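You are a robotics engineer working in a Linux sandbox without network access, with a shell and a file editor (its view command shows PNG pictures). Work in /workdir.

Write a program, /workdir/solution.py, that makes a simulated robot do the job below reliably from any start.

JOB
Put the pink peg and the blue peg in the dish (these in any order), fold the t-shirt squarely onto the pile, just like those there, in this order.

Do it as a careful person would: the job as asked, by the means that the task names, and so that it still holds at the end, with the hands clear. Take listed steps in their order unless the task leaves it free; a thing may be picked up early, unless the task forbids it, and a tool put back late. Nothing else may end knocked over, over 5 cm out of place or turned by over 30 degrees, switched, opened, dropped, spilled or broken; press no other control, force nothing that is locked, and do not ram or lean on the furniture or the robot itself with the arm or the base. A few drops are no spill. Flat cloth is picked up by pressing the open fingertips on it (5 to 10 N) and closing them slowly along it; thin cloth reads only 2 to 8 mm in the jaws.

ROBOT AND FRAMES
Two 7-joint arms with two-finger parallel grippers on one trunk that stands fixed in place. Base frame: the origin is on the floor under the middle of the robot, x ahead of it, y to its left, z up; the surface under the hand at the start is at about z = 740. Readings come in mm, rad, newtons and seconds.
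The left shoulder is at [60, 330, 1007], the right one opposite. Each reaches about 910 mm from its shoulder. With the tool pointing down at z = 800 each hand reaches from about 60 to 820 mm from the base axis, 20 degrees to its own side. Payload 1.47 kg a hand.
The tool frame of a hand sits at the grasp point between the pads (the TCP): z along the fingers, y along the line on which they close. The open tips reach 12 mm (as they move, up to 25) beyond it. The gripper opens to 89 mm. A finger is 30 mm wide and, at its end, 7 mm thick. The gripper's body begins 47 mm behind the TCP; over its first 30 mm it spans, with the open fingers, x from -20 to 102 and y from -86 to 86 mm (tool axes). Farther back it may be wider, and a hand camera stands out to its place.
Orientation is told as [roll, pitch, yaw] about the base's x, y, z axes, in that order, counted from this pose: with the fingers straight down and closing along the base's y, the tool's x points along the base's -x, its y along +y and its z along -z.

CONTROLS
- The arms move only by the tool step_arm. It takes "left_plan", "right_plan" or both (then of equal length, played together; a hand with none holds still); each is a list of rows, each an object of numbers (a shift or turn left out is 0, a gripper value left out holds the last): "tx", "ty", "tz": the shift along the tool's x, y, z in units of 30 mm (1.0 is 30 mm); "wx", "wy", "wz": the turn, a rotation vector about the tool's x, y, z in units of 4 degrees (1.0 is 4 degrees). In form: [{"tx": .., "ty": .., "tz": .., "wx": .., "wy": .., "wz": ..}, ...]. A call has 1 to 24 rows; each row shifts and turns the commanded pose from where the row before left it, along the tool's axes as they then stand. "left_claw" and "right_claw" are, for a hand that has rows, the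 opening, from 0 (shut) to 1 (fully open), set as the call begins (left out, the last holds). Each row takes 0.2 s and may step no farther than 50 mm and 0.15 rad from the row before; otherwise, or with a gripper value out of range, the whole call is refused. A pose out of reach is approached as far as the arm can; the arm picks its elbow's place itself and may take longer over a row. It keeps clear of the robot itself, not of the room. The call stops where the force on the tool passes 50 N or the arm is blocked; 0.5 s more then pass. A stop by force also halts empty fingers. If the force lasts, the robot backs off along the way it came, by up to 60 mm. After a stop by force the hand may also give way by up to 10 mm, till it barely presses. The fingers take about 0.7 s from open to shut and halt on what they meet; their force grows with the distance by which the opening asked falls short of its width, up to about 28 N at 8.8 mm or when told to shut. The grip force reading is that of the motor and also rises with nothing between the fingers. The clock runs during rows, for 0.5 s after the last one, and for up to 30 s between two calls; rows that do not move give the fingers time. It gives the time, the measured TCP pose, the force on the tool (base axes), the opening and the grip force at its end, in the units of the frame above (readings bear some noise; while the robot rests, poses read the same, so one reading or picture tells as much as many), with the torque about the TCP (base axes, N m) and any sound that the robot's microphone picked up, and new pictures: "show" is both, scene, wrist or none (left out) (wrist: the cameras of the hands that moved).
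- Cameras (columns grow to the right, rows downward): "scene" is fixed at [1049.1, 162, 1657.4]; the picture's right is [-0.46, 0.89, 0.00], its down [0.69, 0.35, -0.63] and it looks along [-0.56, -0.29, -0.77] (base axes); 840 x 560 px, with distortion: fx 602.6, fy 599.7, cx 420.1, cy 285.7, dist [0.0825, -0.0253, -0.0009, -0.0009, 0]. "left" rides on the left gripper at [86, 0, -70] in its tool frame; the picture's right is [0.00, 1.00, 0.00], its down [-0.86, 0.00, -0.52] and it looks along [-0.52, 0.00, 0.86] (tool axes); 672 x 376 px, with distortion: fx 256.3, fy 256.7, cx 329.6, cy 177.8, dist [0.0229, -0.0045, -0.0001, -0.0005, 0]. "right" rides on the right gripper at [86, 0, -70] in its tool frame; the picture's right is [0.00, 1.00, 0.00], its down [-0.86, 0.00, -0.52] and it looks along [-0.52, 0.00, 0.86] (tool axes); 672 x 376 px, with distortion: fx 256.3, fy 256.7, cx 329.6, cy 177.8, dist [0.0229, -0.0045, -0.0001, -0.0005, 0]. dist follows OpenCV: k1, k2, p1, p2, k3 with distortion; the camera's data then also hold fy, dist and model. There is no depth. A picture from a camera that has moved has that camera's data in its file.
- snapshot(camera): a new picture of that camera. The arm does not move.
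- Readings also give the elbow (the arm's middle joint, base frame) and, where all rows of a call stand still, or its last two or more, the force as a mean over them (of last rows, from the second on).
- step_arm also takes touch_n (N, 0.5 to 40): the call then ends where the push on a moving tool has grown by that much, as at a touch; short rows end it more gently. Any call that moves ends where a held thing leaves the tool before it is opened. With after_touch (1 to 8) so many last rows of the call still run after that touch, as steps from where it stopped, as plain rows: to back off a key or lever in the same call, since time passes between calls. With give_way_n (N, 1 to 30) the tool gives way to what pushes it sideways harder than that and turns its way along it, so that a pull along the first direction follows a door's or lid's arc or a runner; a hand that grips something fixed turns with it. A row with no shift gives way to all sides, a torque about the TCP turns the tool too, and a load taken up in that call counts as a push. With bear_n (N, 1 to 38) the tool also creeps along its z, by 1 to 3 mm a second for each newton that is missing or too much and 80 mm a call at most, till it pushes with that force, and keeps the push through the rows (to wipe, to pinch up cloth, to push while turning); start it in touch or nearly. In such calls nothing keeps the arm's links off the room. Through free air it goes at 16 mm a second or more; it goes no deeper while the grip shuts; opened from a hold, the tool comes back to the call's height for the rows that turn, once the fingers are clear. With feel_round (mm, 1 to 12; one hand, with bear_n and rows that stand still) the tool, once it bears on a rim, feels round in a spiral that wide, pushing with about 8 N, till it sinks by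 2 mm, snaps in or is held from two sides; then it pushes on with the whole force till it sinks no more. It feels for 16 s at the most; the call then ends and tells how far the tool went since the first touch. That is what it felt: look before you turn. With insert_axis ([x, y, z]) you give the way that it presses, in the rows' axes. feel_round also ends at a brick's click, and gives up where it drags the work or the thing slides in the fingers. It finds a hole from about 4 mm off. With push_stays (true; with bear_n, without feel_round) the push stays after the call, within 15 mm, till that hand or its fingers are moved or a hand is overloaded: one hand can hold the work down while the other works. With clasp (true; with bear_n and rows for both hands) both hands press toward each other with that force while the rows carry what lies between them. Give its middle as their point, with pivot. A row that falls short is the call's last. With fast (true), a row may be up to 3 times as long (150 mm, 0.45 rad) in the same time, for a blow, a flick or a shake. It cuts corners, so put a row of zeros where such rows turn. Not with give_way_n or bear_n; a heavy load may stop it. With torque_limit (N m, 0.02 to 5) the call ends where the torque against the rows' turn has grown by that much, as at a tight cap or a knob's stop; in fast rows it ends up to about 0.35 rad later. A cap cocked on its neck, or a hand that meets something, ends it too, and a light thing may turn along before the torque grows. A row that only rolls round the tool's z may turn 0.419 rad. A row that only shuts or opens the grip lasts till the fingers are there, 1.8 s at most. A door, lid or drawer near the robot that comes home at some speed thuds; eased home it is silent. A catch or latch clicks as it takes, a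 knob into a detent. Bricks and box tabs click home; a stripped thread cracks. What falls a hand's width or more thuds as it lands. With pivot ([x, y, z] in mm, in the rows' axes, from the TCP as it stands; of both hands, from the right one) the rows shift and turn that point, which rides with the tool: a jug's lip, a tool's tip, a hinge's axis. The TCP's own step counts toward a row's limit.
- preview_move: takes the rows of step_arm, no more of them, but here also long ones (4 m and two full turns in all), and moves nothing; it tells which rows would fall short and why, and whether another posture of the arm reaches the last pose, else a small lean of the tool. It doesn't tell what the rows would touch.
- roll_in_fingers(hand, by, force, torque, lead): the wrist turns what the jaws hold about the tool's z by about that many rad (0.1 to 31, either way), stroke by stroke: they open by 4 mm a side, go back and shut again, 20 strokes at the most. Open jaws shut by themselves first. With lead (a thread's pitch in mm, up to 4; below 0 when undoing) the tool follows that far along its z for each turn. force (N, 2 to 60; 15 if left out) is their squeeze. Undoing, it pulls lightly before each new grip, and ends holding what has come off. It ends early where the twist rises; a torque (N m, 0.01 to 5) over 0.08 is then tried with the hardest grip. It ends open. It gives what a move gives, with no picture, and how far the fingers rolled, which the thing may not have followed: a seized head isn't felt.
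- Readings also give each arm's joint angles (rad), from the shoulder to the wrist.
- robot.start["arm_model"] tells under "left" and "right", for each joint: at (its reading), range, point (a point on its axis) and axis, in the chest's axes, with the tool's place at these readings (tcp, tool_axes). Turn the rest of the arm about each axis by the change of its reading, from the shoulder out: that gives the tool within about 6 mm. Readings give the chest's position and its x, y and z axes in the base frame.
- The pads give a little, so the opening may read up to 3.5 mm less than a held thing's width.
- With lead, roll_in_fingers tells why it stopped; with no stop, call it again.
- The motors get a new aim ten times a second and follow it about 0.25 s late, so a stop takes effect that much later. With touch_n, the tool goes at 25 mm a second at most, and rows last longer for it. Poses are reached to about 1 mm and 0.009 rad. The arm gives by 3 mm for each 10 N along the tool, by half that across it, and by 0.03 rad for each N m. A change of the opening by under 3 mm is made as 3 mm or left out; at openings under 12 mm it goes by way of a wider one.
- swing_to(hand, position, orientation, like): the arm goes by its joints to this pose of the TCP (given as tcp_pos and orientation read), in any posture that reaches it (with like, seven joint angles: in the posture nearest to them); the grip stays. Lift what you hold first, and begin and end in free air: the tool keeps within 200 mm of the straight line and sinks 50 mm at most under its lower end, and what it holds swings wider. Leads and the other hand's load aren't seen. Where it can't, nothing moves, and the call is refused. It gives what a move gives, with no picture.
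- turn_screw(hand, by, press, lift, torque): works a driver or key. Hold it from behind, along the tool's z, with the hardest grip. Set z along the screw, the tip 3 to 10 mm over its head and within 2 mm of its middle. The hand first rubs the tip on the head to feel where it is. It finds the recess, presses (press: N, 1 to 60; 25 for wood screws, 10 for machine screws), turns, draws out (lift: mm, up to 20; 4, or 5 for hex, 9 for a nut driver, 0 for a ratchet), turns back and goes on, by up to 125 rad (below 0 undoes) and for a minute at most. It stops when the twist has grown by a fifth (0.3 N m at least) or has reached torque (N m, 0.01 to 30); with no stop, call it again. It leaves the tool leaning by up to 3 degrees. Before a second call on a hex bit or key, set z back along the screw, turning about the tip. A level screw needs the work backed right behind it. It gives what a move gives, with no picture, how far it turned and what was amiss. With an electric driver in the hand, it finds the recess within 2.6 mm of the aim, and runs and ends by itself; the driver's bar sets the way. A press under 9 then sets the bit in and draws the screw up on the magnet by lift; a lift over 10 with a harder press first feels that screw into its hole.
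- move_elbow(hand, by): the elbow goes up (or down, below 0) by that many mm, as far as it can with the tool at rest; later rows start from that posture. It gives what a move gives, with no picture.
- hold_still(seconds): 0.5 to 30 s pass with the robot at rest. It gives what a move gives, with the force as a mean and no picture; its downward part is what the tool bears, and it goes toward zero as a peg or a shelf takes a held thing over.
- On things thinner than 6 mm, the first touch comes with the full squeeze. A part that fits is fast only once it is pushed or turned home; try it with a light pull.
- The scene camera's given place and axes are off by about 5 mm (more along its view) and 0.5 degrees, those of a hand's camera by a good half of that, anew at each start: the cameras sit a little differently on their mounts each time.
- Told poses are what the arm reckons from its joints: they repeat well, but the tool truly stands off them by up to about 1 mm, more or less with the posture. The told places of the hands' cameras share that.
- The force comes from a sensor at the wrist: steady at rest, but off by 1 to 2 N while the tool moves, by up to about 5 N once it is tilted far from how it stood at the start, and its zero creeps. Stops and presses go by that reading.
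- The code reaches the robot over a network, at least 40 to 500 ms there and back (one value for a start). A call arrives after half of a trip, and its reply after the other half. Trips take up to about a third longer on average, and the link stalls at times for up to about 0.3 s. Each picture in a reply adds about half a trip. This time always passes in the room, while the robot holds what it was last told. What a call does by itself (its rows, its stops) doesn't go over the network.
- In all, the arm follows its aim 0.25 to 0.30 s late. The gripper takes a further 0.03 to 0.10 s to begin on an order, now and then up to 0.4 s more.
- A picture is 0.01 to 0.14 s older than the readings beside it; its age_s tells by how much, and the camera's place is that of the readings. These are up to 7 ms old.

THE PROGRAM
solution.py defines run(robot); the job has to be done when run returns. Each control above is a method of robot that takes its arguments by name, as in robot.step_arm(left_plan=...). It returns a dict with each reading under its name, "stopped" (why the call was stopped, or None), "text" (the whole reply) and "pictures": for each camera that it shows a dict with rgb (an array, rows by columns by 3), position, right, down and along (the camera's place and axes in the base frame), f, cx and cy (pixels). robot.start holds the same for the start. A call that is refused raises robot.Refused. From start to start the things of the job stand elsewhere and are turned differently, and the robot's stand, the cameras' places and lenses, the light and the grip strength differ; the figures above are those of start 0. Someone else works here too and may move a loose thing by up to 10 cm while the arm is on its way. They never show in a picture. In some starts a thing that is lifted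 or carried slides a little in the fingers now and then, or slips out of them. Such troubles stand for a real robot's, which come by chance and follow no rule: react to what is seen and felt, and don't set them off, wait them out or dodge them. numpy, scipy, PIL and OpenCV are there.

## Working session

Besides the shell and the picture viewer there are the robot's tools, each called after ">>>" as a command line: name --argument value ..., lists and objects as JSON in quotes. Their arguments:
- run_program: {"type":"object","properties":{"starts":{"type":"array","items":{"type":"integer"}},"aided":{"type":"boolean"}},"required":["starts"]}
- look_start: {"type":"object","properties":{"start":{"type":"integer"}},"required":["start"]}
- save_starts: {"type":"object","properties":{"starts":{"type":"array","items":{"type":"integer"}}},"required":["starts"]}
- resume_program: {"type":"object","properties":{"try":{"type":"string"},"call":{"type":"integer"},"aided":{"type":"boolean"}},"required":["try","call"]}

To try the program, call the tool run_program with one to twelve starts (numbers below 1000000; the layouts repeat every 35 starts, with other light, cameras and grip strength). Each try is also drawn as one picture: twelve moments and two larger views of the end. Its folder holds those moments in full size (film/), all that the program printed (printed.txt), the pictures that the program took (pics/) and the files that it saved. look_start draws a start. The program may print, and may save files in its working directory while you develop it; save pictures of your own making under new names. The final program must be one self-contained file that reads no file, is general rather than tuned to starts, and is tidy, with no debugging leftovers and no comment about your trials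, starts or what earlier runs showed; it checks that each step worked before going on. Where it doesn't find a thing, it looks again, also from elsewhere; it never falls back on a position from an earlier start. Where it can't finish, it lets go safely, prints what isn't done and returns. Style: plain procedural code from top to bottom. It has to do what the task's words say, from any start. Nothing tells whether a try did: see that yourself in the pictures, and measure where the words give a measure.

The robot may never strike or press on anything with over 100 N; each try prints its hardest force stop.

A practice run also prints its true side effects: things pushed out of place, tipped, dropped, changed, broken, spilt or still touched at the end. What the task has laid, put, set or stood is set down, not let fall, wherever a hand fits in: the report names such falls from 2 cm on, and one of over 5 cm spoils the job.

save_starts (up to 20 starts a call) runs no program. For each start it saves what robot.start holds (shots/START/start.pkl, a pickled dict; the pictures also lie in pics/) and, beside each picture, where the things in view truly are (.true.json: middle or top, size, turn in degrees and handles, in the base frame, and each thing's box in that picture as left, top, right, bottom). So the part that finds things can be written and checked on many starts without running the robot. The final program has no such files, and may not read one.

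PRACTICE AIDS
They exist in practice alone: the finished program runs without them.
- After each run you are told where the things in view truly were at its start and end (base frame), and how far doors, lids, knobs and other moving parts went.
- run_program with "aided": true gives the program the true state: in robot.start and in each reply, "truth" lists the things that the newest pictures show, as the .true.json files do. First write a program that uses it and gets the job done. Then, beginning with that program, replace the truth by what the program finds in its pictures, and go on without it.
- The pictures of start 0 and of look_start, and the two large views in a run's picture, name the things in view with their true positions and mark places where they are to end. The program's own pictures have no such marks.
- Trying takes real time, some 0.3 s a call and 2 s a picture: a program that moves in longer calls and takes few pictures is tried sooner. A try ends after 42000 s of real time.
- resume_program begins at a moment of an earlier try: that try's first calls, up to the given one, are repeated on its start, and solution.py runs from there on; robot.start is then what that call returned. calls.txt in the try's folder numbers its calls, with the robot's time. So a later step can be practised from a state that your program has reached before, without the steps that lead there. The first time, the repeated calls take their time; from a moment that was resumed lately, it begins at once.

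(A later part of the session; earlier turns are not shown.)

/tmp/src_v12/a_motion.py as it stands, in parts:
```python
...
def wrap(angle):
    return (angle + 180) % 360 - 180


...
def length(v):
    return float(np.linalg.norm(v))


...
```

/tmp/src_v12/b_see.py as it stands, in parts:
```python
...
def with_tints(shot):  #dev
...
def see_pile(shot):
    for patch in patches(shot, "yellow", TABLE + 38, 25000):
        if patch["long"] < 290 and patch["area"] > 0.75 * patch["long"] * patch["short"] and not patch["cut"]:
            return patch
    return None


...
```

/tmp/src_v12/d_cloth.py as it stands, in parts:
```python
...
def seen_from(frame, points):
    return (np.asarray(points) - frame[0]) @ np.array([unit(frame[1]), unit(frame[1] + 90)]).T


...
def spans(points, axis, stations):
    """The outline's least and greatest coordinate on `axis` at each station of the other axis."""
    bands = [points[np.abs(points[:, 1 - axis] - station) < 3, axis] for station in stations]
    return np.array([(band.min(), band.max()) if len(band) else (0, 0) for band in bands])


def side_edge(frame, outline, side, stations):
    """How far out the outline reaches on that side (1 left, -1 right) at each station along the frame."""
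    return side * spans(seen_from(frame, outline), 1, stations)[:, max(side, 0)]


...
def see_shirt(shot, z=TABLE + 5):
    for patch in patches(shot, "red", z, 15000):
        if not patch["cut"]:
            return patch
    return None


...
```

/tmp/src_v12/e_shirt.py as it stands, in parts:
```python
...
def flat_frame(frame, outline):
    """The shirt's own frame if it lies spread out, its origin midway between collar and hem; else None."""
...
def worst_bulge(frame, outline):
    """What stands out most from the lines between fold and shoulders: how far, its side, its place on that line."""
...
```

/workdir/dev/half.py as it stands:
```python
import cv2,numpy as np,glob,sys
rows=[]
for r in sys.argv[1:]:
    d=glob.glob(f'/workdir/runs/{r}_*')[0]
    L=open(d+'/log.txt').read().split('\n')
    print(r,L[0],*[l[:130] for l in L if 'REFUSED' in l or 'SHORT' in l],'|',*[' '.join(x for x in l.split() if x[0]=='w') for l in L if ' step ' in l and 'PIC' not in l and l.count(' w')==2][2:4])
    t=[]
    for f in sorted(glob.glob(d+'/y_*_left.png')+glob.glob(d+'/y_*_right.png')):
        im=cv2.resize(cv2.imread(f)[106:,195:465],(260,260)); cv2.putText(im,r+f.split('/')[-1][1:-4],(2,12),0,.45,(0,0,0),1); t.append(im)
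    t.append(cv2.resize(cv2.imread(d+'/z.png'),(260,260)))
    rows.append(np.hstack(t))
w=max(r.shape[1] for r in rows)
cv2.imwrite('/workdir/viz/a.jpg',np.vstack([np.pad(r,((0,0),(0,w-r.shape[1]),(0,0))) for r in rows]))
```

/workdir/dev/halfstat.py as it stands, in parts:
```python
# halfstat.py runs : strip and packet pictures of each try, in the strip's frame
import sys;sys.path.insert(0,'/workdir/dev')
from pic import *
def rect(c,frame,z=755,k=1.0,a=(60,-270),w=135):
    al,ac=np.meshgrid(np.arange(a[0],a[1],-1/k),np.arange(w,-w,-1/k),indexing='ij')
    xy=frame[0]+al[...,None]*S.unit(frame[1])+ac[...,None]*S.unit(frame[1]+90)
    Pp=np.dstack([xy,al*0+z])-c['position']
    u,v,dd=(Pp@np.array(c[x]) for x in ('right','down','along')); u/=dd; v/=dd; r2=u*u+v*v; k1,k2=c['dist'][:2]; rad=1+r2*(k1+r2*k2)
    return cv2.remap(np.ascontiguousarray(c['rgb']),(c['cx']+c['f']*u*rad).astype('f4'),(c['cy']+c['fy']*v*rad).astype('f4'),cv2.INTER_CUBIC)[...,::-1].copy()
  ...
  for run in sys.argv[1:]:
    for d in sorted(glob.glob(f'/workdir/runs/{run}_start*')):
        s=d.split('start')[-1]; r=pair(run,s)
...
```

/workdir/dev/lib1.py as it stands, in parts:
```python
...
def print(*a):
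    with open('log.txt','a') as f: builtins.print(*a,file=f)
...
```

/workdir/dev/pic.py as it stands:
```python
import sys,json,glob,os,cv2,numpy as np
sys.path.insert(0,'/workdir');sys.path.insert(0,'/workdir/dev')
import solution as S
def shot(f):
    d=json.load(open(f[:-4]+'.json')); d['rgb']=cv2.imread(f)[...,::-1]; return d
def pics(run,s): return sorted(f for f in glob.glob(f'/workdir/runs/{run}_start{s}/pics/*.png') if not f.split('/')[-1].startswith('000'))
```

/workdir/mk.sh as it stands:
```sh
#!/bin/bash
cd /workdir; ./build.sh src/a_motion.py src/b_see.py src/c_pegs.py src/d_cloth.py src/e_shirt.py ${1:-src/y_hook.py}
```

>>> resume_program --try "032_start1392" --call 139

```text
start 1392: the program ran to its end; ended at 254 s after 19 calls; force stops 0; side effects: none; picture: runs/037_start1392/film.png
truly, at the start (base frame, mm): pink peg middle [310.0, 332.0, 754.0], turned -44.0 degrees; line dish top [511.0, 389.0, 744.0], turned -93.0 degrees; blue peg middle [359.0, 382.0, 754.0], turned -44.0 degrees; red t-shirt middle [633.0, -376.0, 772.0], its own corners (two of the hem, then the upper outer ends) [[554.0, -377.0, 741.0], [627.0, -372.0, 741.0], [679.0, -476.0, 741.0], [582.0, -297.0, 741.0]], the middle of its top edge [716.0, -402.0, 745.0], 20% lying open; folded yellow t-shirt middle [349.0, -295.0, 771.0], turned -97.0 degrees; folded blue t-shirt middle [359.0, -298.0, 750.0], turned -99.0 degrees; wooden mat middle [334.0, 357.0, 743.0], turned -44.0 degrees; dish middle [511.0, 389.0, 760.0], turned -93.0 degrees
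truly, at the end (base frame, mm): pink peg middle [485.0, 394.0, 752.0], turned 88.0 degrees; line dish top [505.0, 389.0, 744.0], turned -92.0 degrees; blue peg middle [514.0, 392.0, 752.0], turned 88.0 degrees; red t-shirt middle [383.0, 46.0, 754.0], its own corners (two of the hem, then the upper outer ends) [[270.0, 87.0, 742.0], [250.0, 13.0, 742.0], [390.0, -6.0, 749.0], [411.0, 49.0, 756.0]], the middle of its top edge [293.0, 77.0, 742.0], 27% lying open
```

>>> resume_program --try "032_start1392" --call 139

```text
start 1392: the program ran to its end; ended at 257 s after 19 calls; force stops 0; side effects: none; picture: runs/038_start1392/film.png
truly, at the start (base frame, mm): pink peg middle [310.0, 332.0, 754.0], turned -44.0 degrees; line dish top [511.0, 389.0, 744.0], turned -93.0 degrees; blue peg middle [359.0, 382.0, 754.0], turned -44.0 degrees; red t-shirt middle [633.0, -376.0, 772.0], its own corners (two of the hem, then the upper outer ends) [[554.0, -377.0, 741.0], [627.0, -372.0, 741.0], [679.0, -476.0, 741.0], [582.0, -297.0, 741.0]], the middle of its top edge [716.0, -402.0, 745.0], 20% lying open; folded yellow t-shirt middle [349.0, -295.0, 771.0], turned -97.0 degrees; folded blue t-shirt middle [359.0, -298.0, 750.0], turned -99.0 degrees; wooden mat middle [334.0, 357.0, 743.0], turned -44.0 degrees; dish middle [511.0, 389.0, 760.0], turned -93.0 degrees
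truly, at the end (base frame, mm): pink peg middle [485.0, 394.0, 752.0], turned 88.0 degrees; line dish top [505.0, 389.0, 744.0], turned -92.0 degrees; blue peg middle [514.0, 392.0, 752.0], turned 88.0 degrees; red t-shirt middle [407.0, 61.0, 754.0], its own corners (two of the hem, then the upper outer ends) [[290.0, 101.0, 742.0], [301.0, 48.0, 745.0], [417.0, 3.0, 750.0], [420.0, 61.0, 757.0]], the middle of its top edge [306.0, 61.0, 742.0], 25% lying open
```

```bash
cd /workdir; rm -f viz/a.jpg; python dev/half.py 036 037 038
```

```text
036 VARIANT path=[[(45,0,6)],[(55,0,40),(55,0,115)]] | w43.7 was w43.7 w44.1
037 VARIANT release=60,path=[[(0,0,8),(60,0,10)],[(70,0,40),(70,0,115)]] | w43.7 was w44.1 w43.7
038 VARIANT side=14,most=75,path=[[(20,0,3),(26,0,44)],[(26,0,119)]] | w43.7 was w43.7 w43.7
```

View /workdir/viz/a.jpg

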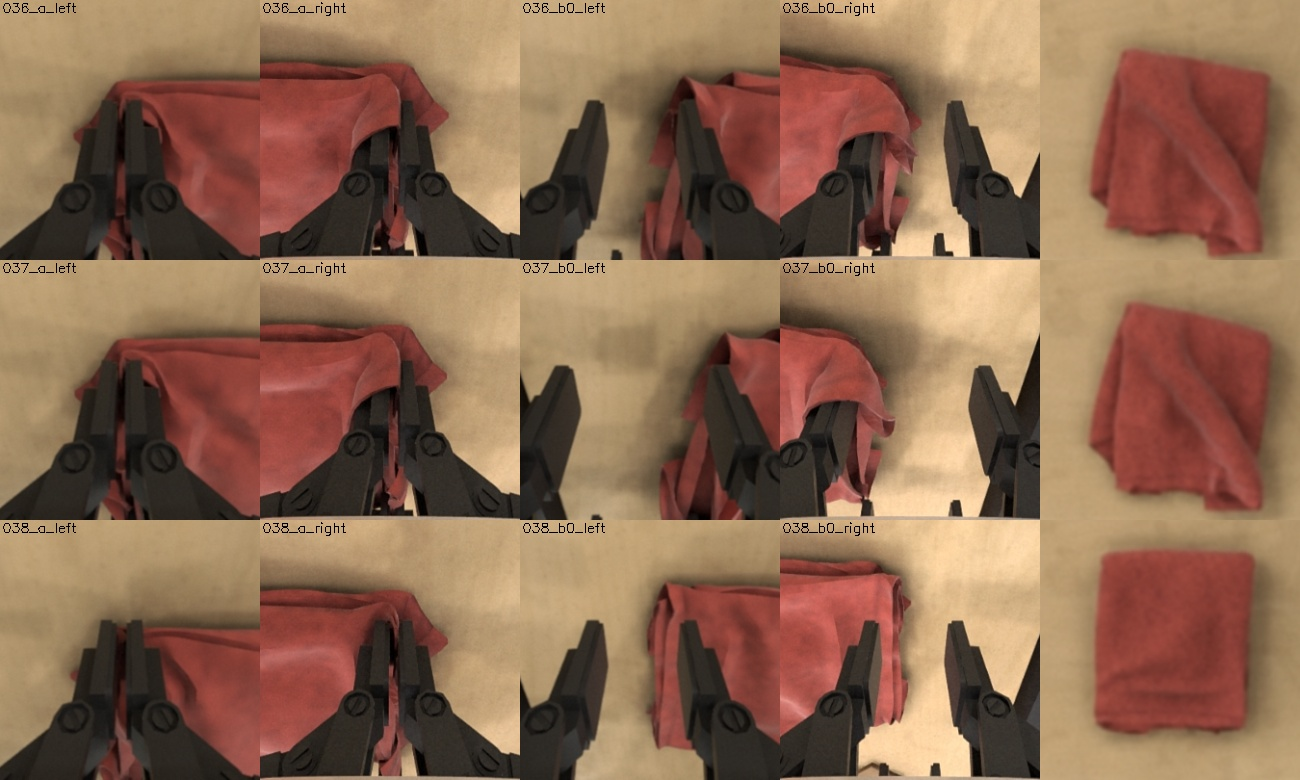

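```bash
cd /workdir && cat > queue.txt <<'EOF'
path=[[(0,0,30)],[(20,0,40),(26,0,119)]]
side=14,most=75,toes=(28,15),path=[[(20,0,3),(26,0,44)],[(26,0,119)]]
side=14,most=75,turns=(0,-40),path=[[(20,0,3),(26,0,44)],[(26,0,119)]]
side=14,most=75,turns=(0,-40),square=1,path=[[(20,0,3),(26,0,44)],[(26,0,119)]]
EOF
```

```text
(no output)
```

>>> resume_program --try "032_start1392" --call 139

```text
start 1392: the program ran to its end; ended at 258 s after 19 calls; force stops 0; side effects: none; picture: runs/039_start1392/film.png
truly, at the start (base frame, mm): pink peg middle [310.0, 332.0, 754.0], turned -44.0 degrees; line dish top [511.0, 389.0, 744.0], turned -93.0 degrees; blue peg middle [359.0, 382.0, 754.0], turned -44.0 degrees; red t-shirt middle [633.0, -376.0, 772.0], its own corners (two of the hem, then the upper outer ends) [[554.0, -377.0, 741.0], [627.0, -372.0, 741.0], [679.0, -476.0, 741.0], [582.0, -297.0, 741.0]], the middle of its top edge [716.0, -402.0, 745.0], 20% lying open; folded yellow t-shirt middle [349.0, -295.0, 771.0], turned -97.0 degrees; folded blue t-shirt middle [359.0, -298.0, 750.0], turned -99.0 degrees; wooden mat middle [334.0, 357.0, 743.0], turned -44.0 degrees; dish middle [511.0, 389.0, 760.0], turned -93.0 degrees
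truly, at the end (base frame, mm): pink peg middle [485.0, 394.0, 752.0], turned 88.0 degrees; line dish top [505.0, 389.0, 744.0], turned -92.0 degrees; blue peg middle [514.0, 392.0, 752.0], turned 88.0 degrees; red t-shirt middle [408.0, 64.0, 754.0], its own corners (two of the hem, then the upper outer ends) [[295.0, 108.0, 744.0], [303.0, 45.0, 745.0], [417.0, 8.0, 750.0], [422.0, 65.0, 758.0]], the middle of its top edge [306.0, 67.0, 742.0], 24% lying open
```

>>> resume_program --try "032_start1392" --call 139

```text
start 1392: the program ran to its end; ended at 260 s after 19 calls; force stops 0; side effects: none; picture: runs/040_start1392/film.png
truly, at the start (base frame, mm): pink peg middle [310.0, 332.0, 754.0], turned -44.0 degrees; line dish top [511.0, 389.0, 744.0], turned -93.0 degrees; blue peg middle [359.0, 382.0, 754.0], turned -44.0 degrees; red t-shirt middle [633.0, -376.0, 772.0], its own corners (two of the hem, then the upper outer ends) [[554.0, -377.0, 741.0], [627.0, -372.0, 741.0], [679.0, -476.0, 741.0], [582.0, -297.0, 741.0]], the middle of its top edge [716.0, -402.0, 745.0], 20% lying open; folded yellow t-shirt middle [349.0, -295.0, 771.0], turned -97.0 degrees; folded blue t-shirt middle [359.0, -298.0, 750.0], turned -99.0 degrees; wooden mat middle [334.0, 357.0, 743.0], turned -44.0 degrees; dish middle [511.0, 389.0, 760.0], turned -93.0 degrees
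truly, at the end (base frame, mm): pink peg middle [485.0, 394.0, 752.0], turned 88.0 degrees; line dish top [505.0, 389.0, 744.0], turned -92.0 degrees; blue peg middle [514.0, 392.0, 752.0], turned 88.0 degrees; red t-shirt middle [406.0, 56.0, 754.0], its own corners (two of the hem, then the upper outer ends) [[313.0, 103.0, 747.0], [301.0, 49.0, 744.0], [409.0, -2.0, 750.0], [420.0, 56.0, 757.0]], the middle of its top edge [299.0, 61.0, 742.0], 25% lying open
```

>>> resume_program --try "032_start1389" --call 159

```text
start 1389: the program ran to its end; ended at 349 s after 19 calls; force stops 0; side effects: none; picture: runs/041_start1389/film.png
truly, at the start (base frame, mm): pink peg middle [267.0, 218.0, 754.0], turned -89.0 degrees; line dish top [457.0, 294.0, 744.0], turned 96.0 degrees; blue peg middle [337.0, 219.0, 754.0], turned -89.0 degrees; red t-shirt middle [687.0, -444.0, 772.0], its own corners (two of the hem, then the upper outer ends) [[608.0, -452.0, 741.0], [680.0, -441.0, 741.0], [740.0, -541.0, 741.0], [629.0, -369.0, 741.0]], the middle of its top edge [771.0, -464.0, 745.0], 21% lying open; wooden mat middle [302.0, 219.0, 743.0], turned -89.0 degrees; folded yellow t-shirt middle [364.0, -353.0, 771.0], turned -80.0 degrees; dish middle [457.0, 294.0, 760.0], turned 96.0 degrees; folded blue t-shirt middle [375.0, -341.0, 750.0], turned -83.0 degrees
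truly, at the end (base frame, mm): pink peg middle [440.0, 289.0, 752.0], turned -83.0 degrees; line dish top [457.0, 294.0, 744.0], turned 96.0 degrees; blue peg middle [470.0, 294.0, 752.0], turned -85.0 degrees; red t-shirt middle [445.0, -63.0, 754.0], its own corners (two of the hem, then the upper outer ends) [[333.0, -92.0, 742.0], [393.0, -143.0, 745.0], [397.0, -95.0, 751.0], [453.0, -48.0, 754.0]], the middle of its top edge [348.0, -98.0, 742.0], 26% lying open
```

>>> resume_program --try "032_start1389" --call 159

```text
start 1389: the program ran to its end; ended at 351 s after 19 calls; force stops 0; side effects: none; picture: runs/042_start1389/film.png
truly, at the start (base frame, mm): pink peg middle [267.0, 218.0, 754.0], turned -89.0 degrees; line dish top [457.0, 294.0, 744.0], turned 96.0 degrees; blue peg middle [337.0, 219.0, 754.0], turned -89.0 degrees; red t-shirt middle [687.0, -444.0, 772.0], its own corners (two of the hem, then the upper outer ends) [[608.0, -452.0, 741.0], [680.0, -441.0, 741.0], [740.0, -541.0, 741.0], [629.0, -369.0, 741.0]], the middle of its top edge [771.0, -464.0, 745.0], 21% lying open; wooden mat middle [302.0, 219.0, 743.0], turned -89.0 degrees; folded yellow t-shirt middle [364.0, -353.0, 771.0], turned -80.0 degrees; dish middle [457.0, 294.0, 760.0], turned 96.0 degrees; folded blue t-shirt middle [375.0, -341.0, 750.0], turned -83.0 degrees
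truly, at the end (base frame, mm): pink peg middle [440.0, 289.0, 752.0], turned -83.0 degrees; line dish top [457.0, 294.0, 744.0], turned 96.0 degrees; blue peg middle [470.0, 294.0, 752.0], turned -85.0 degrees; red t-shirt middle [447.0, -59.0, 754.0], its own corners (two of the hem, then the upper outer ends) [[338.0, -93.0, 742.0], [408.0, -139.0, 756.0], [398.0, -93.0, 751.0], [454.0, -45.0, 754.0]], the middle of its top edge [350.0, -98.0, 742.0], 25% lying open
```

```bash
cd /workdir; rm -f viz/a.jpg; sed -i "s/l.count(' w')==2\]\[2:4\]/l.count('] w')==2][2:3]/" dev/half.py; python dev/half.py 039 040 041 042
```

```text
039 VARIANT path=[[(0,0,30)],[(20,0,40),(26,0,119)]] | w4.0 w4.4
040 VARIANT side=14,most=75,toes=(28,15),path=[[(20,0,3),(26,0,44)],[(26,0,119)]] | w2.1 w4.0
041 VARIANT side=14,most=75,turns=(0,-40),path=[[(20,0,3),(26,0,44)],[(26,0,119)]] | w3.7 w1.9
042 VARIANT side=14,most=75,turns=(0,-40),square=1,path=[[(20,0,3),(26,0,44)],[(26,0,119)]] | w3.7 w1.9
```

View /workdir/viz/a.jpg

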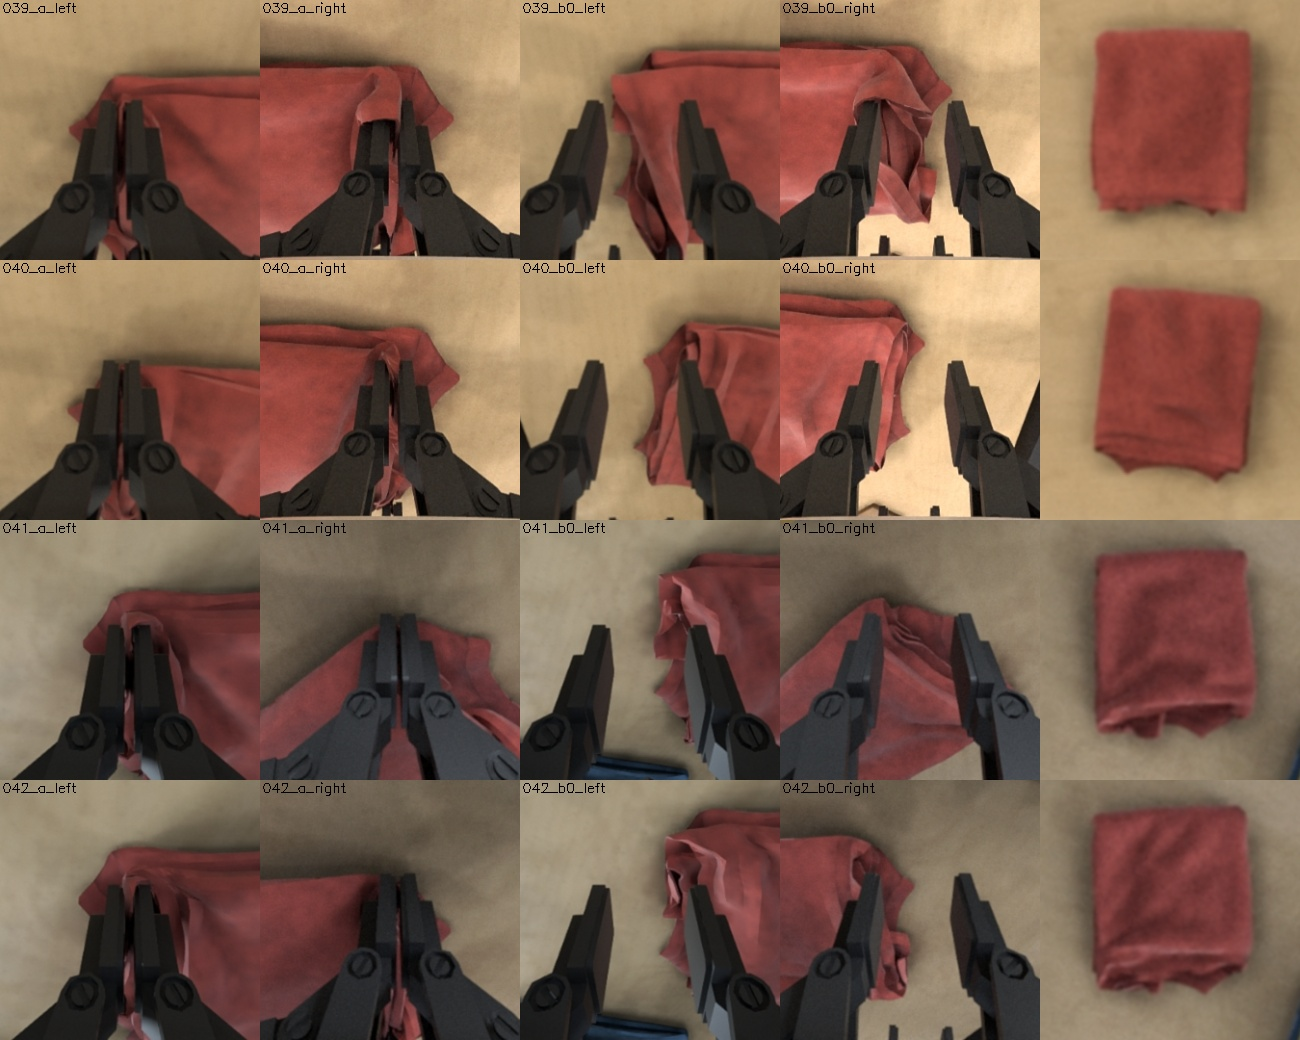

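```bash
cd /workdir && ./mk.sh && cat dev/meas.py && cat > dev/flatstat.py <<'EOF'
# flatstat.py runs : the hem of the spread shirt before the first side fold
import sys;sys.path.insert(0,'/workdir/dev')
from halfstat import *
tiles=[]
for run in sys.argv[1:]:
    for d in sorted(glob.glob(f'/workdir/runs/{run}_start*')):
        s=d.split('start')[-1]; best=None
        for f in pics(run,s)[15:]:
            c=S.with_tints(shot(f))
            if c['position'][2]<1200 or 'scene' in f: continue
            p=S.see_shirt(c)
            if p is None or p['area']<115000: continue
            fr=S.flat_frame((p['middle'],0),p['outline'])
            if fr is not None: best=c,fr; break
        if not best: print(s,'none'); continue
        im=rect(c,fr,z=745,k=.5,a=(250,-240),w=200); cv2.putText(im,s,(2,12),0,.45,(0,0,0),1); tiles.append(im)
while len(tiles)%9: tiles.append(tiles[0]*0)
cv2.imwrite('/workdir/viz/a.jpg',np.vstack([np.hstack(tiles[i:i+9]) for i in range(0,len(tiles),9)]))
EOF
rm -f viz/a.jpg; cd /tmp && python /workdir/dev/flatstat.py 027 031 032
```

```text
built
# meas.py run start:x:y:yaw ... : the last top view of the packet, in the true pile's frame
import sys,re;sys.path.insert(0,'/workdir/dev')
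from pic import *
def tints(sh):
    S.call=lambda *a,**k:{"pictures":{"c":sh}}
    return S.picture("c")
run=sys.argv[1]; tiles=[]
for a in sys.argv[2:]:
    s,x,y,yaw=map(int,a.split(':')); fr=(np.array([x,y],float),yaw+90)
    c=tints(shot(pics(run,s)[-1])); o=S.see_shirt(c,S.PILE_TOP+10)['outline']; pts=S.seen_from(fr,o)
    lo,hi=pts.min(0),pts.max(0); b=S.worst_bulge(fr,o)
    st=np.arange(-95,86,20)
    print(s,'side',b[1],'near %d far %d right %d left %d  size %dx%d  worst edge %d bulge %d'%(lo[0],hi[0],lo[1],hi[1],*(hi-lo),np.abs(np.array([-lo,hi])-[114.5,94.5]).max(),b[0]),'L',S.side_edge(fr,o,1,st).astype(int),'R',S.side_edge(fr,o,-1,st).astype(int))
    k=1.3; al,ac=np.meshgrid(np.arange(145,-145,-1/k),np.arange(135,-135,-1/k),indexing='ij')
    Pp=np.dstack([fr[0][0]+al*np.cos(np.radians(fr[1]))-ac*np.sin(np.radians(fr[1])),fr[0][1]+al*np.sin(np.radians(fr[1]))+ac*np.cos(np.radians(fr[1])),al*0+792])-c['position']
    u,v,dd=(Pp@np.array(c[x]) for x in ('right','down','along')); u/=dd; v/=dd; r2=u*u+v*v; k1,k2=c['dist'][:2]; rad=1+r2*(k1+r2*k2)
    im=cv2.remap(np.ascontiguousarray(c['rgb']),(c['cx']+c['f']*u*rad).astype('f4'),(c['cy']+c['fy']*v*rad).astype('f4'),cv2.INTER_CUBIC)
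    for g,col in((0,(0,255,255)),(25,(0,0,255))):
        cv2.rectangle(im,(int((135-94.5-g)*k),int((145-114.5-g)*k)),(int((135+94.5+g)*k),int((145+114.5+g)*k)),col,1)
    cv2.putText(im,str(s),(2,12),0,0.45,(0,0,0),1); tiles.append(im[...,::-1])
while len(tiles)%4: tiles.append(tiles[0]*0)
cv2.imwrite('/workdir/viz/a.jpg',np.vstack([np.hstack(tiles[i:i+4]) for i in range(0,len(tiles),4)]))
```

View /workdir/viz/a.jpg

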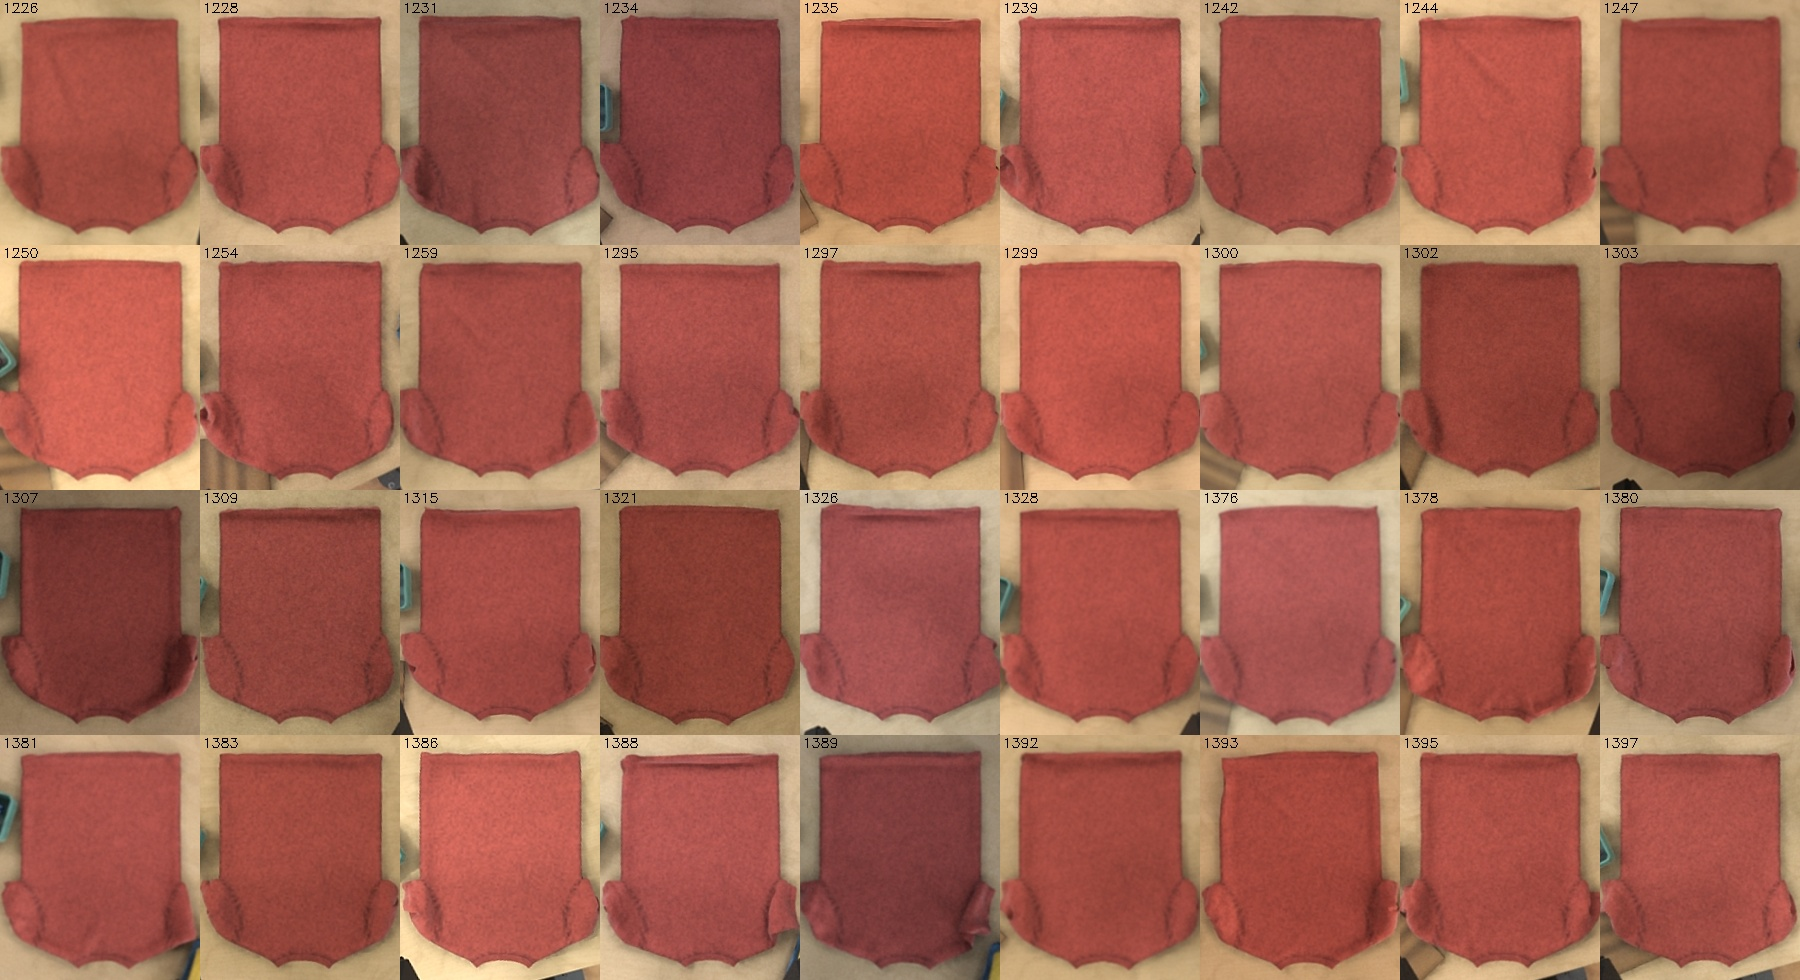

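```bash
cd /workdir && cat > dev/landstat.py <<'EOF'
# landstat.py runs : first view of the packet on the pile against the pile as last seen
import sys;sys.path.insert(0,'/workdir/dev')
from halfstat import *
os.chdir('/tmp'); tiles=[]; rows=[]
for run in sys.argv[1:]:
    for d in sorted(glob.glob(f'/workdir/runs/{run}_start*')):
        s=d.split('start')[-1]; pile=None; got=None
        for f in pics(run,s)[15:]:
            c=S.with_tints(shot(f))
            if c['position'][2]<1100 or 'scene' in f: continue
            q=S.see_pile(c)
            if q is not None and np.hypot(*(q['middle']-np.array(c['position'][:2])))<150 and c['position'][2]<1270: pile=q['middle'],S.wrap(2*q['axis'])/2
            p=S.see_shirt(c,S.PILE_TOP+10)
            if pile and p and S.length(p['middle']-pile[0])<60: got=c,p; break
        if not got: print(s,'none'); continue
        pts=S.seen_from(pile,p['outline']); lo,hi=pts.min(0),pts.max(0)
        ne=S.spans(pts,0,[60,0,-60])[:,0]; mid=S.spans(pts,1,[-80,0,60]).mean(1); b=S.worst_bulge(pile,p['outline'])
        rows.append([lo[0],hi[0],lo[1],hi[1],*ne,*mid,b[0]])
        print(run,s,'pile',pile[0].astype(int),'%3.0f'%pile[1],'near %4.0f far %4.0f R %4.0f L %4.0f'%(lo[0],hi[0],lo[1],hi[1]),'fold',ne.astype(int),'mid',mid.astype(int),'bulge %.0f %d'%b[:2])
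        im=rect(c,pile,z=792,k=.62,a=(140,-150),w=130); cv2.putText(im,s,(2,12),0,.45,(0,0,0),1); tiles.append(im)
print(np.mean(rows,0).round(1),np.std(rows,0).round(1))
while len(tiles)%12: tiles.append(tiles[0]*0)
cv2.imwrite('/workdir/viz/a.jpg',np.vstack([np.hstack(tiles[i:i+12]) for i in range(0,len(tiles),12)]))
EOF
rm -f viz/a.jpg; python dev/landstat.py 020 027 031 032
```

```text
020 1089 pile [ 373 -328] -21 near -124 far  115 R  -97 L   94 fold [-108 -120 -119] mid [ 0 -2 -1] bulge 8 -1
020 1092 pile [ 439 -281] -11 near -122 far  114 R  -93 L   95 fold [-115 -120 -117] mid [ 1  0 -5] bulge 19 1
020 1098 pile [ 419 -329] -21 near -115 far  117 R  -93 L   95 fold [-111 -114 -105] mid [1 1 4] bulge 9 -1
020 1105 pile [ 425 -374] -27 near -123 far  119 R -107 L   94 fold [-109 -121 -117] mid [ 3 -5  7] bulge 27 -1
020 1122 pile [ 336 -441]  -2 near -117 far  113 R  -93 L   95 fold [-109 -115 -110] mid [0 0 1] bulge 6 1
020 1125 pile [ 403 -331]   2 near -106 far  121 R  -83 L  103 fold [-102 -105  -97] mid [ 2 10 10] bulge 10 1
020 1132 pile [ 428 -326]  -7 near -112 far  127 R  -84 L  110 fold [-104 -111 -104] mid [ 9 11 12] bulge 10 1
020 1136 pile [ 355 -293]   6 near -114 far  115 R  -98 L  101 fold [-109 -112 -106] mid [-2  2  1] bulge 16 1
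020 1139 pile [ 385 -529]  23 near -115 far  117 R -124 L   58 fold [ -87 -115 -110] mid [-30 -31 -34] bulge 7 -1
020 1144 pile [ 367 -356]  10 near -106 far  120 R  -97 L  103 fold [ -98 -103 -101] mid [1 0 4] bulge 7 1
020 1146 pile [ 328 -106]   8 near -113 far  121 R  -90 L   96 fold [-106 -112 -108] mid [0 2 3] bulge 5 -1
020 1152 pile [ 430 -404]  -1 near -114 far  118 R  -92 L   93 fold [-106 -112 -107] mid [1 0 1] bulge 8 -1
027 1226 pile [ 384 -430]   3 near -112 far  127 R  -94 L   99 fold [-104 -111 -103] mid [5 2 2] bulge 8 -1
027 1228 pile [ 378 -486]  -3 near -117 far  115 R  -89 L  103 fold [-112 -116 -109] mid [ 0  7 14] bulge 7 -1
027 1231 pile [ 395 -112]   5 near -112 far  123 R -112 L  113 fold [-107 -110 -104] mid [ 0  4 -1] bulge 32 -1
027 1234 pile [ 382 -486]  -3 near -112 far  121 R  -93 L  101 fold [-103 -110 -107] mid [0 3 5] bulge 7 1
027 1235 pile [ 378 -450] -16 near -125 far  104 R  -95 L  101 fold [-118 -124 -117] mid [0 6 8] bulge 6 -1
027 1239 pile [ 370 -449]  -9 near -115 far  118 R  -98 L  111 fold [-107 -114 -108] mid [1 4 9] bulge 20 1
027 1242 pile [ 333 -478]  -4 near -110 far  125 R  -98 L   93 fold [-101 -109 -105] mid [ 3  0 -2] bulge 7 1
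027 1244 pile [ 369 -477]  22 near -107 far  128 R -106 L  113 fold [ -98 -106 -103] mid [-6  4  9] bulge 26 1
027 1247 pile [ 348 -436]  15 near -112 far  123 R  -90 L   94 fold [-109 -111 -104] mid [0 1 1] bulge 6 1
027 1250 pile [ 352 -170] -11 near -109 far  121 R  -90 L   98 fold [-104 -108 -103] mid [2 2 4] bulge 9 -1
027 1254 pile [430   8]  31 near -112 far  122 R  -94 L  107 fold [-105 -111 -107] mid [-3  2  8] bulge 26 1
027 1259 pile [ 446 -199]  -8 near -118 far  122 R -106 L   91 fold [-110 -117 -108] mid [-3 -4  0] bulge 20 -1
031 1295 pile [ 350 -366]   7 near -117 far  129 R  -97 L   93 fold [-112 -116 -109] mid [-2  0  3] bulge 10 -1
031 1297 pile [ 337 -439]  -2 near -115 far  117 R  -97 L   95 fold [-103 -113 -110] mid [-1 -1 -3] bulge 11 1
031 1299 pile [ 373 -329] -20 near -114 far  121 R  -84 L  100 fold [-107 -113 -107] mid [2 6 9] bulge 5 -1
031 1300 pile [ 400 -328]   4 near -108 far  128 R -102 L  106 fold [-100 -106 -104] mid [2 3 1] bulge 18 1
031 1302 pile [ 449 -280] -10 near -111 far  122 R  -91 L   96 fold [ -97 -107 -104] mid [3 2 3] bulge 7 1
031 1303 pile [387   7]  16 near -106 far  127 R -102 L  100 fold [ -99 -104 -102] mid [-4 -2  0] bulge 22 -1
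031 1307 pile [ 433 -330]  -8 near -108 far  119 R  -90 L   94 fold [ -99 -107 -104] mid [1 2 1] bulge 6 1
031 1309 pile [ 373 -448] -10 near -118 far  118 R -100 L  101 fold [-109 -117 -111] mid [0 1 0] bulge 28 -1
031 1315 pile [ 423 -367] -26 near -119 far  122 R  -88 L  103 fold [-111 -118 -111] mid [4 7 8] bulge 7 1
031 1321 pile [ 328 -112]   9 near -110 far  122 R  -94 L   98 fold [-103 -109 -103] mid [-4 -2 -1] bulge 18 1
031 1326 pile [375  53] -23 near -116 far  123 R -100 L  101 fold [-102 -115 -108] mid [1 1 8] bulge 20 -1
031 1328 pile [ 376 -272] -21 near -112 far  113 R  -91 L   97 fold [-108 -112 -108] mid [0 3 6] bulge 7 -1
032 1376 pile [ 327 -396]   0 near -111 far  121 R  -98 L  104 fold [-105 -111 -105] mid [-1  4  0] bulge 23 1
032 1378 pile [ 414 -333] -21 near -110 far  125 R  -97 L  103 fold [-102 -109 -104] mid [-5  1  7] bulge 8 -1
032 1380 pile [ 452 -319]  32 near -111 far  115 R  -99 L   92 fold [-102 -110 -105] mid [-6 -2 -4] bulge 12 1
032 1381 pile [ 362 -293]   6 near -112 far  116 R  -94 L  100 fold [-106 -111 -105] mid [1 5 5] bulge 8 -1
032 1383 pile [ 398 -396]  15 near -114 far  118 R  -96 L   90 fold [-105 -113 -104] mid [-1 -2 -2] bulge 6 1
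032 1386 pile [ 454 -342]  -5 near -108 far  123 R  -98 L   96 fold [ -97 -106 -101] mid [ 2  0 -1] bulge 6 1
032 1388 pile [ 346 -318]  -4 near -124 far   96 R  -94 L   95 fold [-117 -124 -118] mid [0 0 0] bulge 4 1
1389 none
032 1392 pile [ 345 -296]  -6 near -122 far  110 R -112 L   80 fold [-114 -121 -113] mid [ -8 -14 -15] bulge 33 -1
032 1393 pile [ 333 -335]  -1 near -115 far  124 R  -94 L  103 fold [-108 -113 -110] mid [0 4 3] bulge 12 1
032 1395 pile [ 430 -347] -25 near -109 far  119 R  -95 L  104 fold [-103 -108 -104] mid [6 5 5] bulge 9 1
032 1397 pile [ 432 -404]  -1 near -114 far  113 R  -89 L   94 fold [-103 -112 -109] mid [0 1 2] bulge 7 -1
[-113.7  119.3  -96.1   98.  -105.9 -112.8 -107.7   -0.4    1.     2.2
   12.7] [4.9 6.1 7.5 8.5 5.7 5.  4.7 5.5 6.3 7.6 7.9]
```

View /workdir/viz/a.jpg

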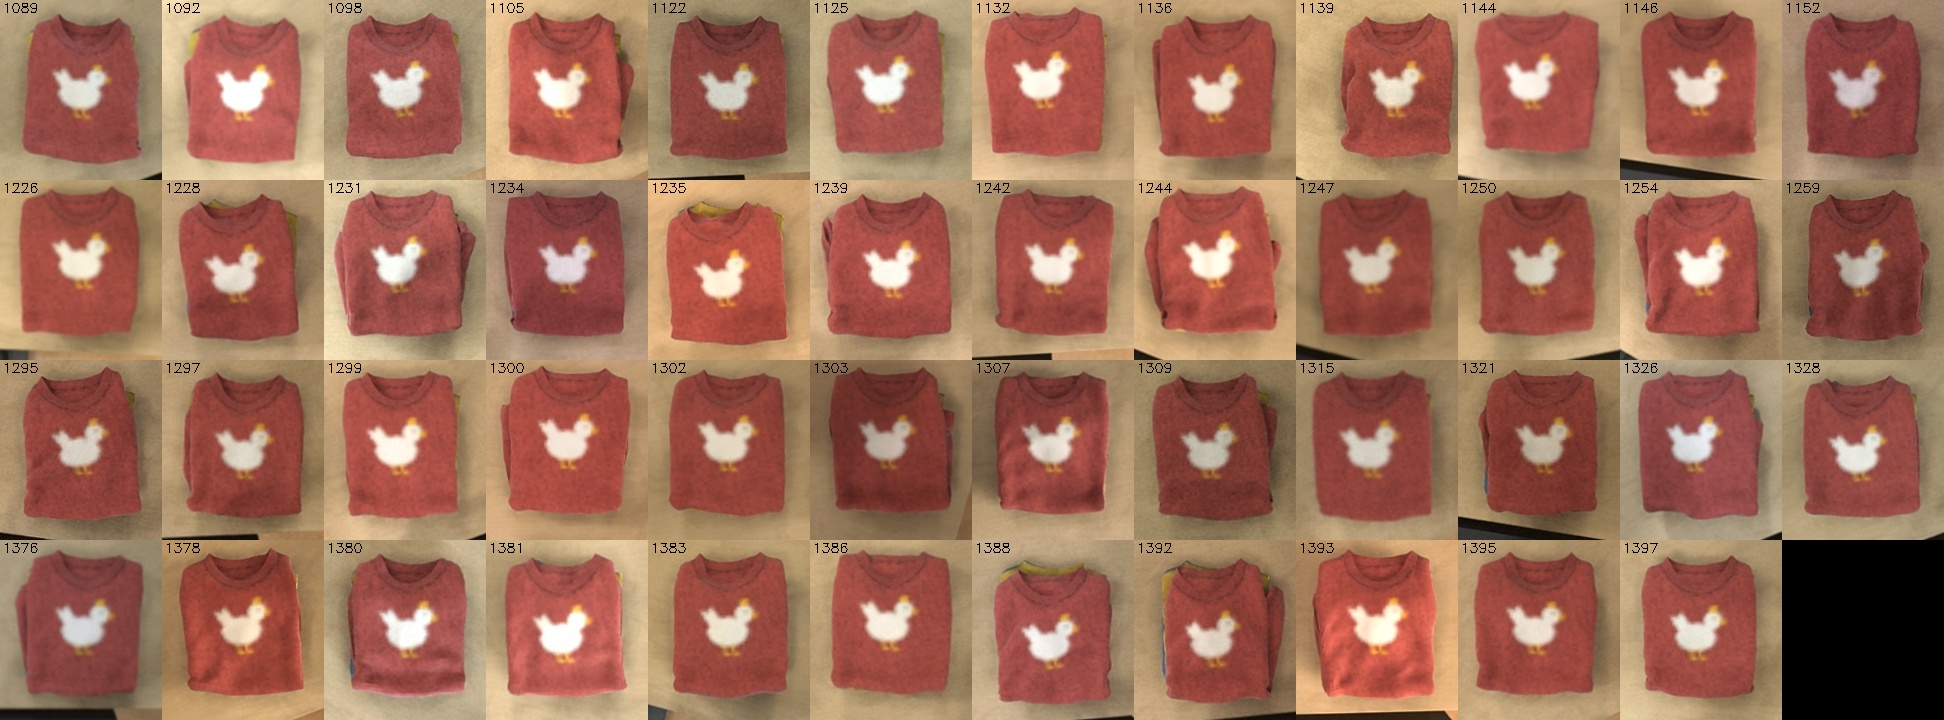

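```bash
cd /workdir && cat > dev/flare.py <<'EOF'
# flare.py runs : per side, the jaw readings at hem and packet pinch against the first bulge on the pile (dev runs)
import sys,re;sys.path.insert(0,'/workdir/dev')
from halfstat import *
os.chdir('/tmp'); R=[]
def sidebulge(frame,outline,side):
    points=S.seen_from(frame,outline); alongs=points[side*points[:,1]>30,0]
    st=np.linspace(alongs.min()+15,alongs.max()-26,40); e=S.side_edge(frame,outline,side,st); line=np.linspace(np.median(e[:5]),e[-1],40)
    return (e-line).max(), e.max()-np.median(e[:5])
for run in sys.argv[1:]:
    for d in sorted(glob.glob(f'/workdir/runs/{run}_start*')):
        s=d.split('start')[-1]; pile=None; got=None
        for f in pics(run,s)[15:]:
            c=S.with_tints(shot(f))
            if c['position'][2]<1100 or 'scene' in f: continue
            q=S.see_pile(c)
            if q is not None and np.hypot(*(q['middle']-np.array(c['position'][:2])))<150 and c['position'][2]<1270: pile=q['middle'],S.wrap(2*q['axis'])/2
            p=S.see_shirt(c,S.PILE_TOP+10)
            if pile and p and S.length(p['middle']-pile[0])<60: got=c,p; break
        if not got: continue
        L=open(d+'/log.txt').read().split('\n')
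        def held(tag):
            i=[k for k,l in enumerate(L) if l.startswith(tag)][-1]
            w=[list(map(float,re.findall(r'\] w([\d.-]+)',l))) for l in L[i:i+20]]
            w=[x for x in w if len(x)==2 and max(x)<20]
            return w[0],w[min(2,len(w)-1)]
        try: h,pk=held('STRIP'),held('PACKET')
        except Exception as e: print(s,e); continue
        b=[sidebulge(pile,p['outline'],sd) for sd in (1,-1)]
        print(run,s,'hem',h[0],'packet',pk[0],pk[1],'bulge L %3.0f R %3.0f'%(b[0][0],b[1][0]),' over fold L %3.0f R %3.0f'%(b[0][1],b[1][1]))
        R+=[[h[0][k],pk[1][k],*b[k]] for k in (0,1)]
print(np.corrcoef(np.array(R).T).round(2))
EOF
python dev/flare.py 018 019 020
```

```text
018 738 hem [3.2, 3.2] packet [5.1, 7.6] [4.4, 7.2] bulge L   5 R   6  over fold L   2 R   6
018 762 hem [3.1, 3.9] packet [7.5, 5.2] [7.3, 5.2] bulge L   8 R   9  over fold L   1 R  16
018 910 hem [3.6, 3.9] packet [7.5, 6.9] [7.2, 6.3] bulge L  13 R   4  over fold L  13 R   3
018 918 hem [3.6, 2.8] packet [6.4, 6.4] [6.0, 6.4] bulge L   4 R   5  over fold L   2 R   2
018 919 hem [4.3, 3.1] packet [6.8, 6.0] [6.5, 5.5] bulge L   9 R  11  over fold L   7 R  13
018 924 hem [3.4, 3.4] packet [8.7, 6.8] [8.0, 6.1] bulge L   4 R   6  over fold L  13 R  10
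018 928 hem [3.6, 3.2] packet [7.9, 7.2] [7.6, 6.8] bulge L   4 R   6  over fold L   1 R   5
018 933 hem [4.5, 3.5] packet [7.7, 6.1] [7.7, 6.1] bulge L   5 R  14  over fold L   2 R   9
018 935 hem [2.6, 2.6] packet [4.0, 4.0] [4.0, 3.6] bulge L   9 R  29  over fold L  18 R  25
018 939 hem [4.4, 2.4] packet [7.2, 6.4] [6.4, 5.6] bulge L   3 R   8  over fold L   0 R  13
018 940 hem [2.9, 3.2] packet [7.6, 6.8] [6.8, 6.8] bulge L   8 R   2  over fold L   1 R   2
018 944 hem [3.6, 2.8] packet [4.8, 6.4] [4.8, 6.0] bulge L   5 R   8  over fold L   6 R   3
019 1015 hem [4.8, 3.6] packet [7.6, 6.9] [7.1, 6.0] bulge L   8 R   5  over fold L   8 R   4
019 1023 hem [4.0, 4.4] packet [8.0, 7.2] [8.0, 6.8] bulge L   6 R   8  over fold L   9 R   9
019 1032 hem [3.2, 3.6] packet [6.0, 7.2] [6.0, 7.2] bulge L  12 R   3  over fold L  18 R   2
1048 list index out of range
019 1053 hem [4.0, 4.0] packet [5.2, 8.0] [4.8, 7.6] bulge L   7 R   5  over fold L   1 R   6
019 1059 hem [4.1, 4.1] packet [5.9, 6.8] [5.9, 6.5] bulge L   7 R   4  over fold L   2 R   5
019 1060 hem [3.3, 5.1] packet [8.1, 6.9] [7.5, 6.3] bulge L   9 R   6  over fold L  13 R   2
019 1064 hem [3.2, 3.5] packet [5.1, 7.7] [4.8, 7.2] bulge L  13 R   6  over fold L  10 R   9
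019 1075 hem [2.8, 2.8] packet [5.6, 7.8] [5.3, 7.1] bulge L  13 R  14  over fold L  19 R   4
019 1077 hem [4.0, 4.0] packet [6.0, 7.2] [6.0, 6.8] bulge L  11 R   6  over fold L  14 R   1
019 1080 hem [3.5, 6.5] packet [6.8, 7.2] [6.5, 6.5] bulge L   4 R   4  over fold L  18 R   1
019 1081 hem [3.8, 3.8] packet [8.3, 5.8] [8.0, 5.8] bulge L   4 R   7  over fold L   1 R   1
020 1089 hem [4.1, 2.9] packet [8.7, 6.7] [8.4, 6.7] bulge L   5 R   8  over fold L   1 R   1
020 1092 hem [3.6, 3.2] packet [8.4, 8.0] [7.2, 7.6] bulge L  19 R   6  over fold L   6 R   9
020 1098 hem [3.6, 3.9] packet [7.3, 6.4] [6.7, 5.9] bulge L   3 R   9  over fold L   0 R   2
020 1105 hem [3.6, 3.6] packet [8.1, 7.5] [7.5, 7.2] bulge L   3 R  27  over fold L   3 R  20
020 1122 hem [3.2, 3.6] packet [7.2, 8.4] [6.8, 8.0] bulge L   6 R   6  over fold L   2 R   1
020 1125 hem [4.0, 4.5] packet [5.5, 7.5] [5.5, 7.5] bulge L  10 R   4  over fold L  14 R   0
020 1132 hem [3.2, 3.2] packet [5.5, 5.1] [5.1, 4.8] bulge L  10 R   6  over fold L  12 R   7
020 1136 hem [3.3, 4.1] packet [6.3, 6.7] [5.9, 6.7] bulge L  16 R   7  over fold L  15 R   9
020 1139 hem [4.4, 3.7] packet [6.7, 7.0] [6.7, 7.0] bulge L   5 R   7  over fold L   2 R   7
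020 1144 hem [6.0, 2.4] packet [5.6, 6.0] [5.2, 5.2] bulge L   7 R   7  over fold L  16 R  14
020 1146 hem [4.1, 3.2] packet [5.9, 7.6] [5.7, 7.3] bulge L   4 R   5  over fold L   9 R   4
020 1152 hem [3.6, 3.6] packet [6.0, 6.3] [6.0, 6.3] bulge L   7 R   8  over fold L   7 R   4
[[ 1.    0.19 -0.26 -0.23]
 [ 0.19  1.   -0.3  -0.41]
 [-0.26 -0.3   1.    0.62]
 [-0.23 -0.41  0.62  1.  ]]
```

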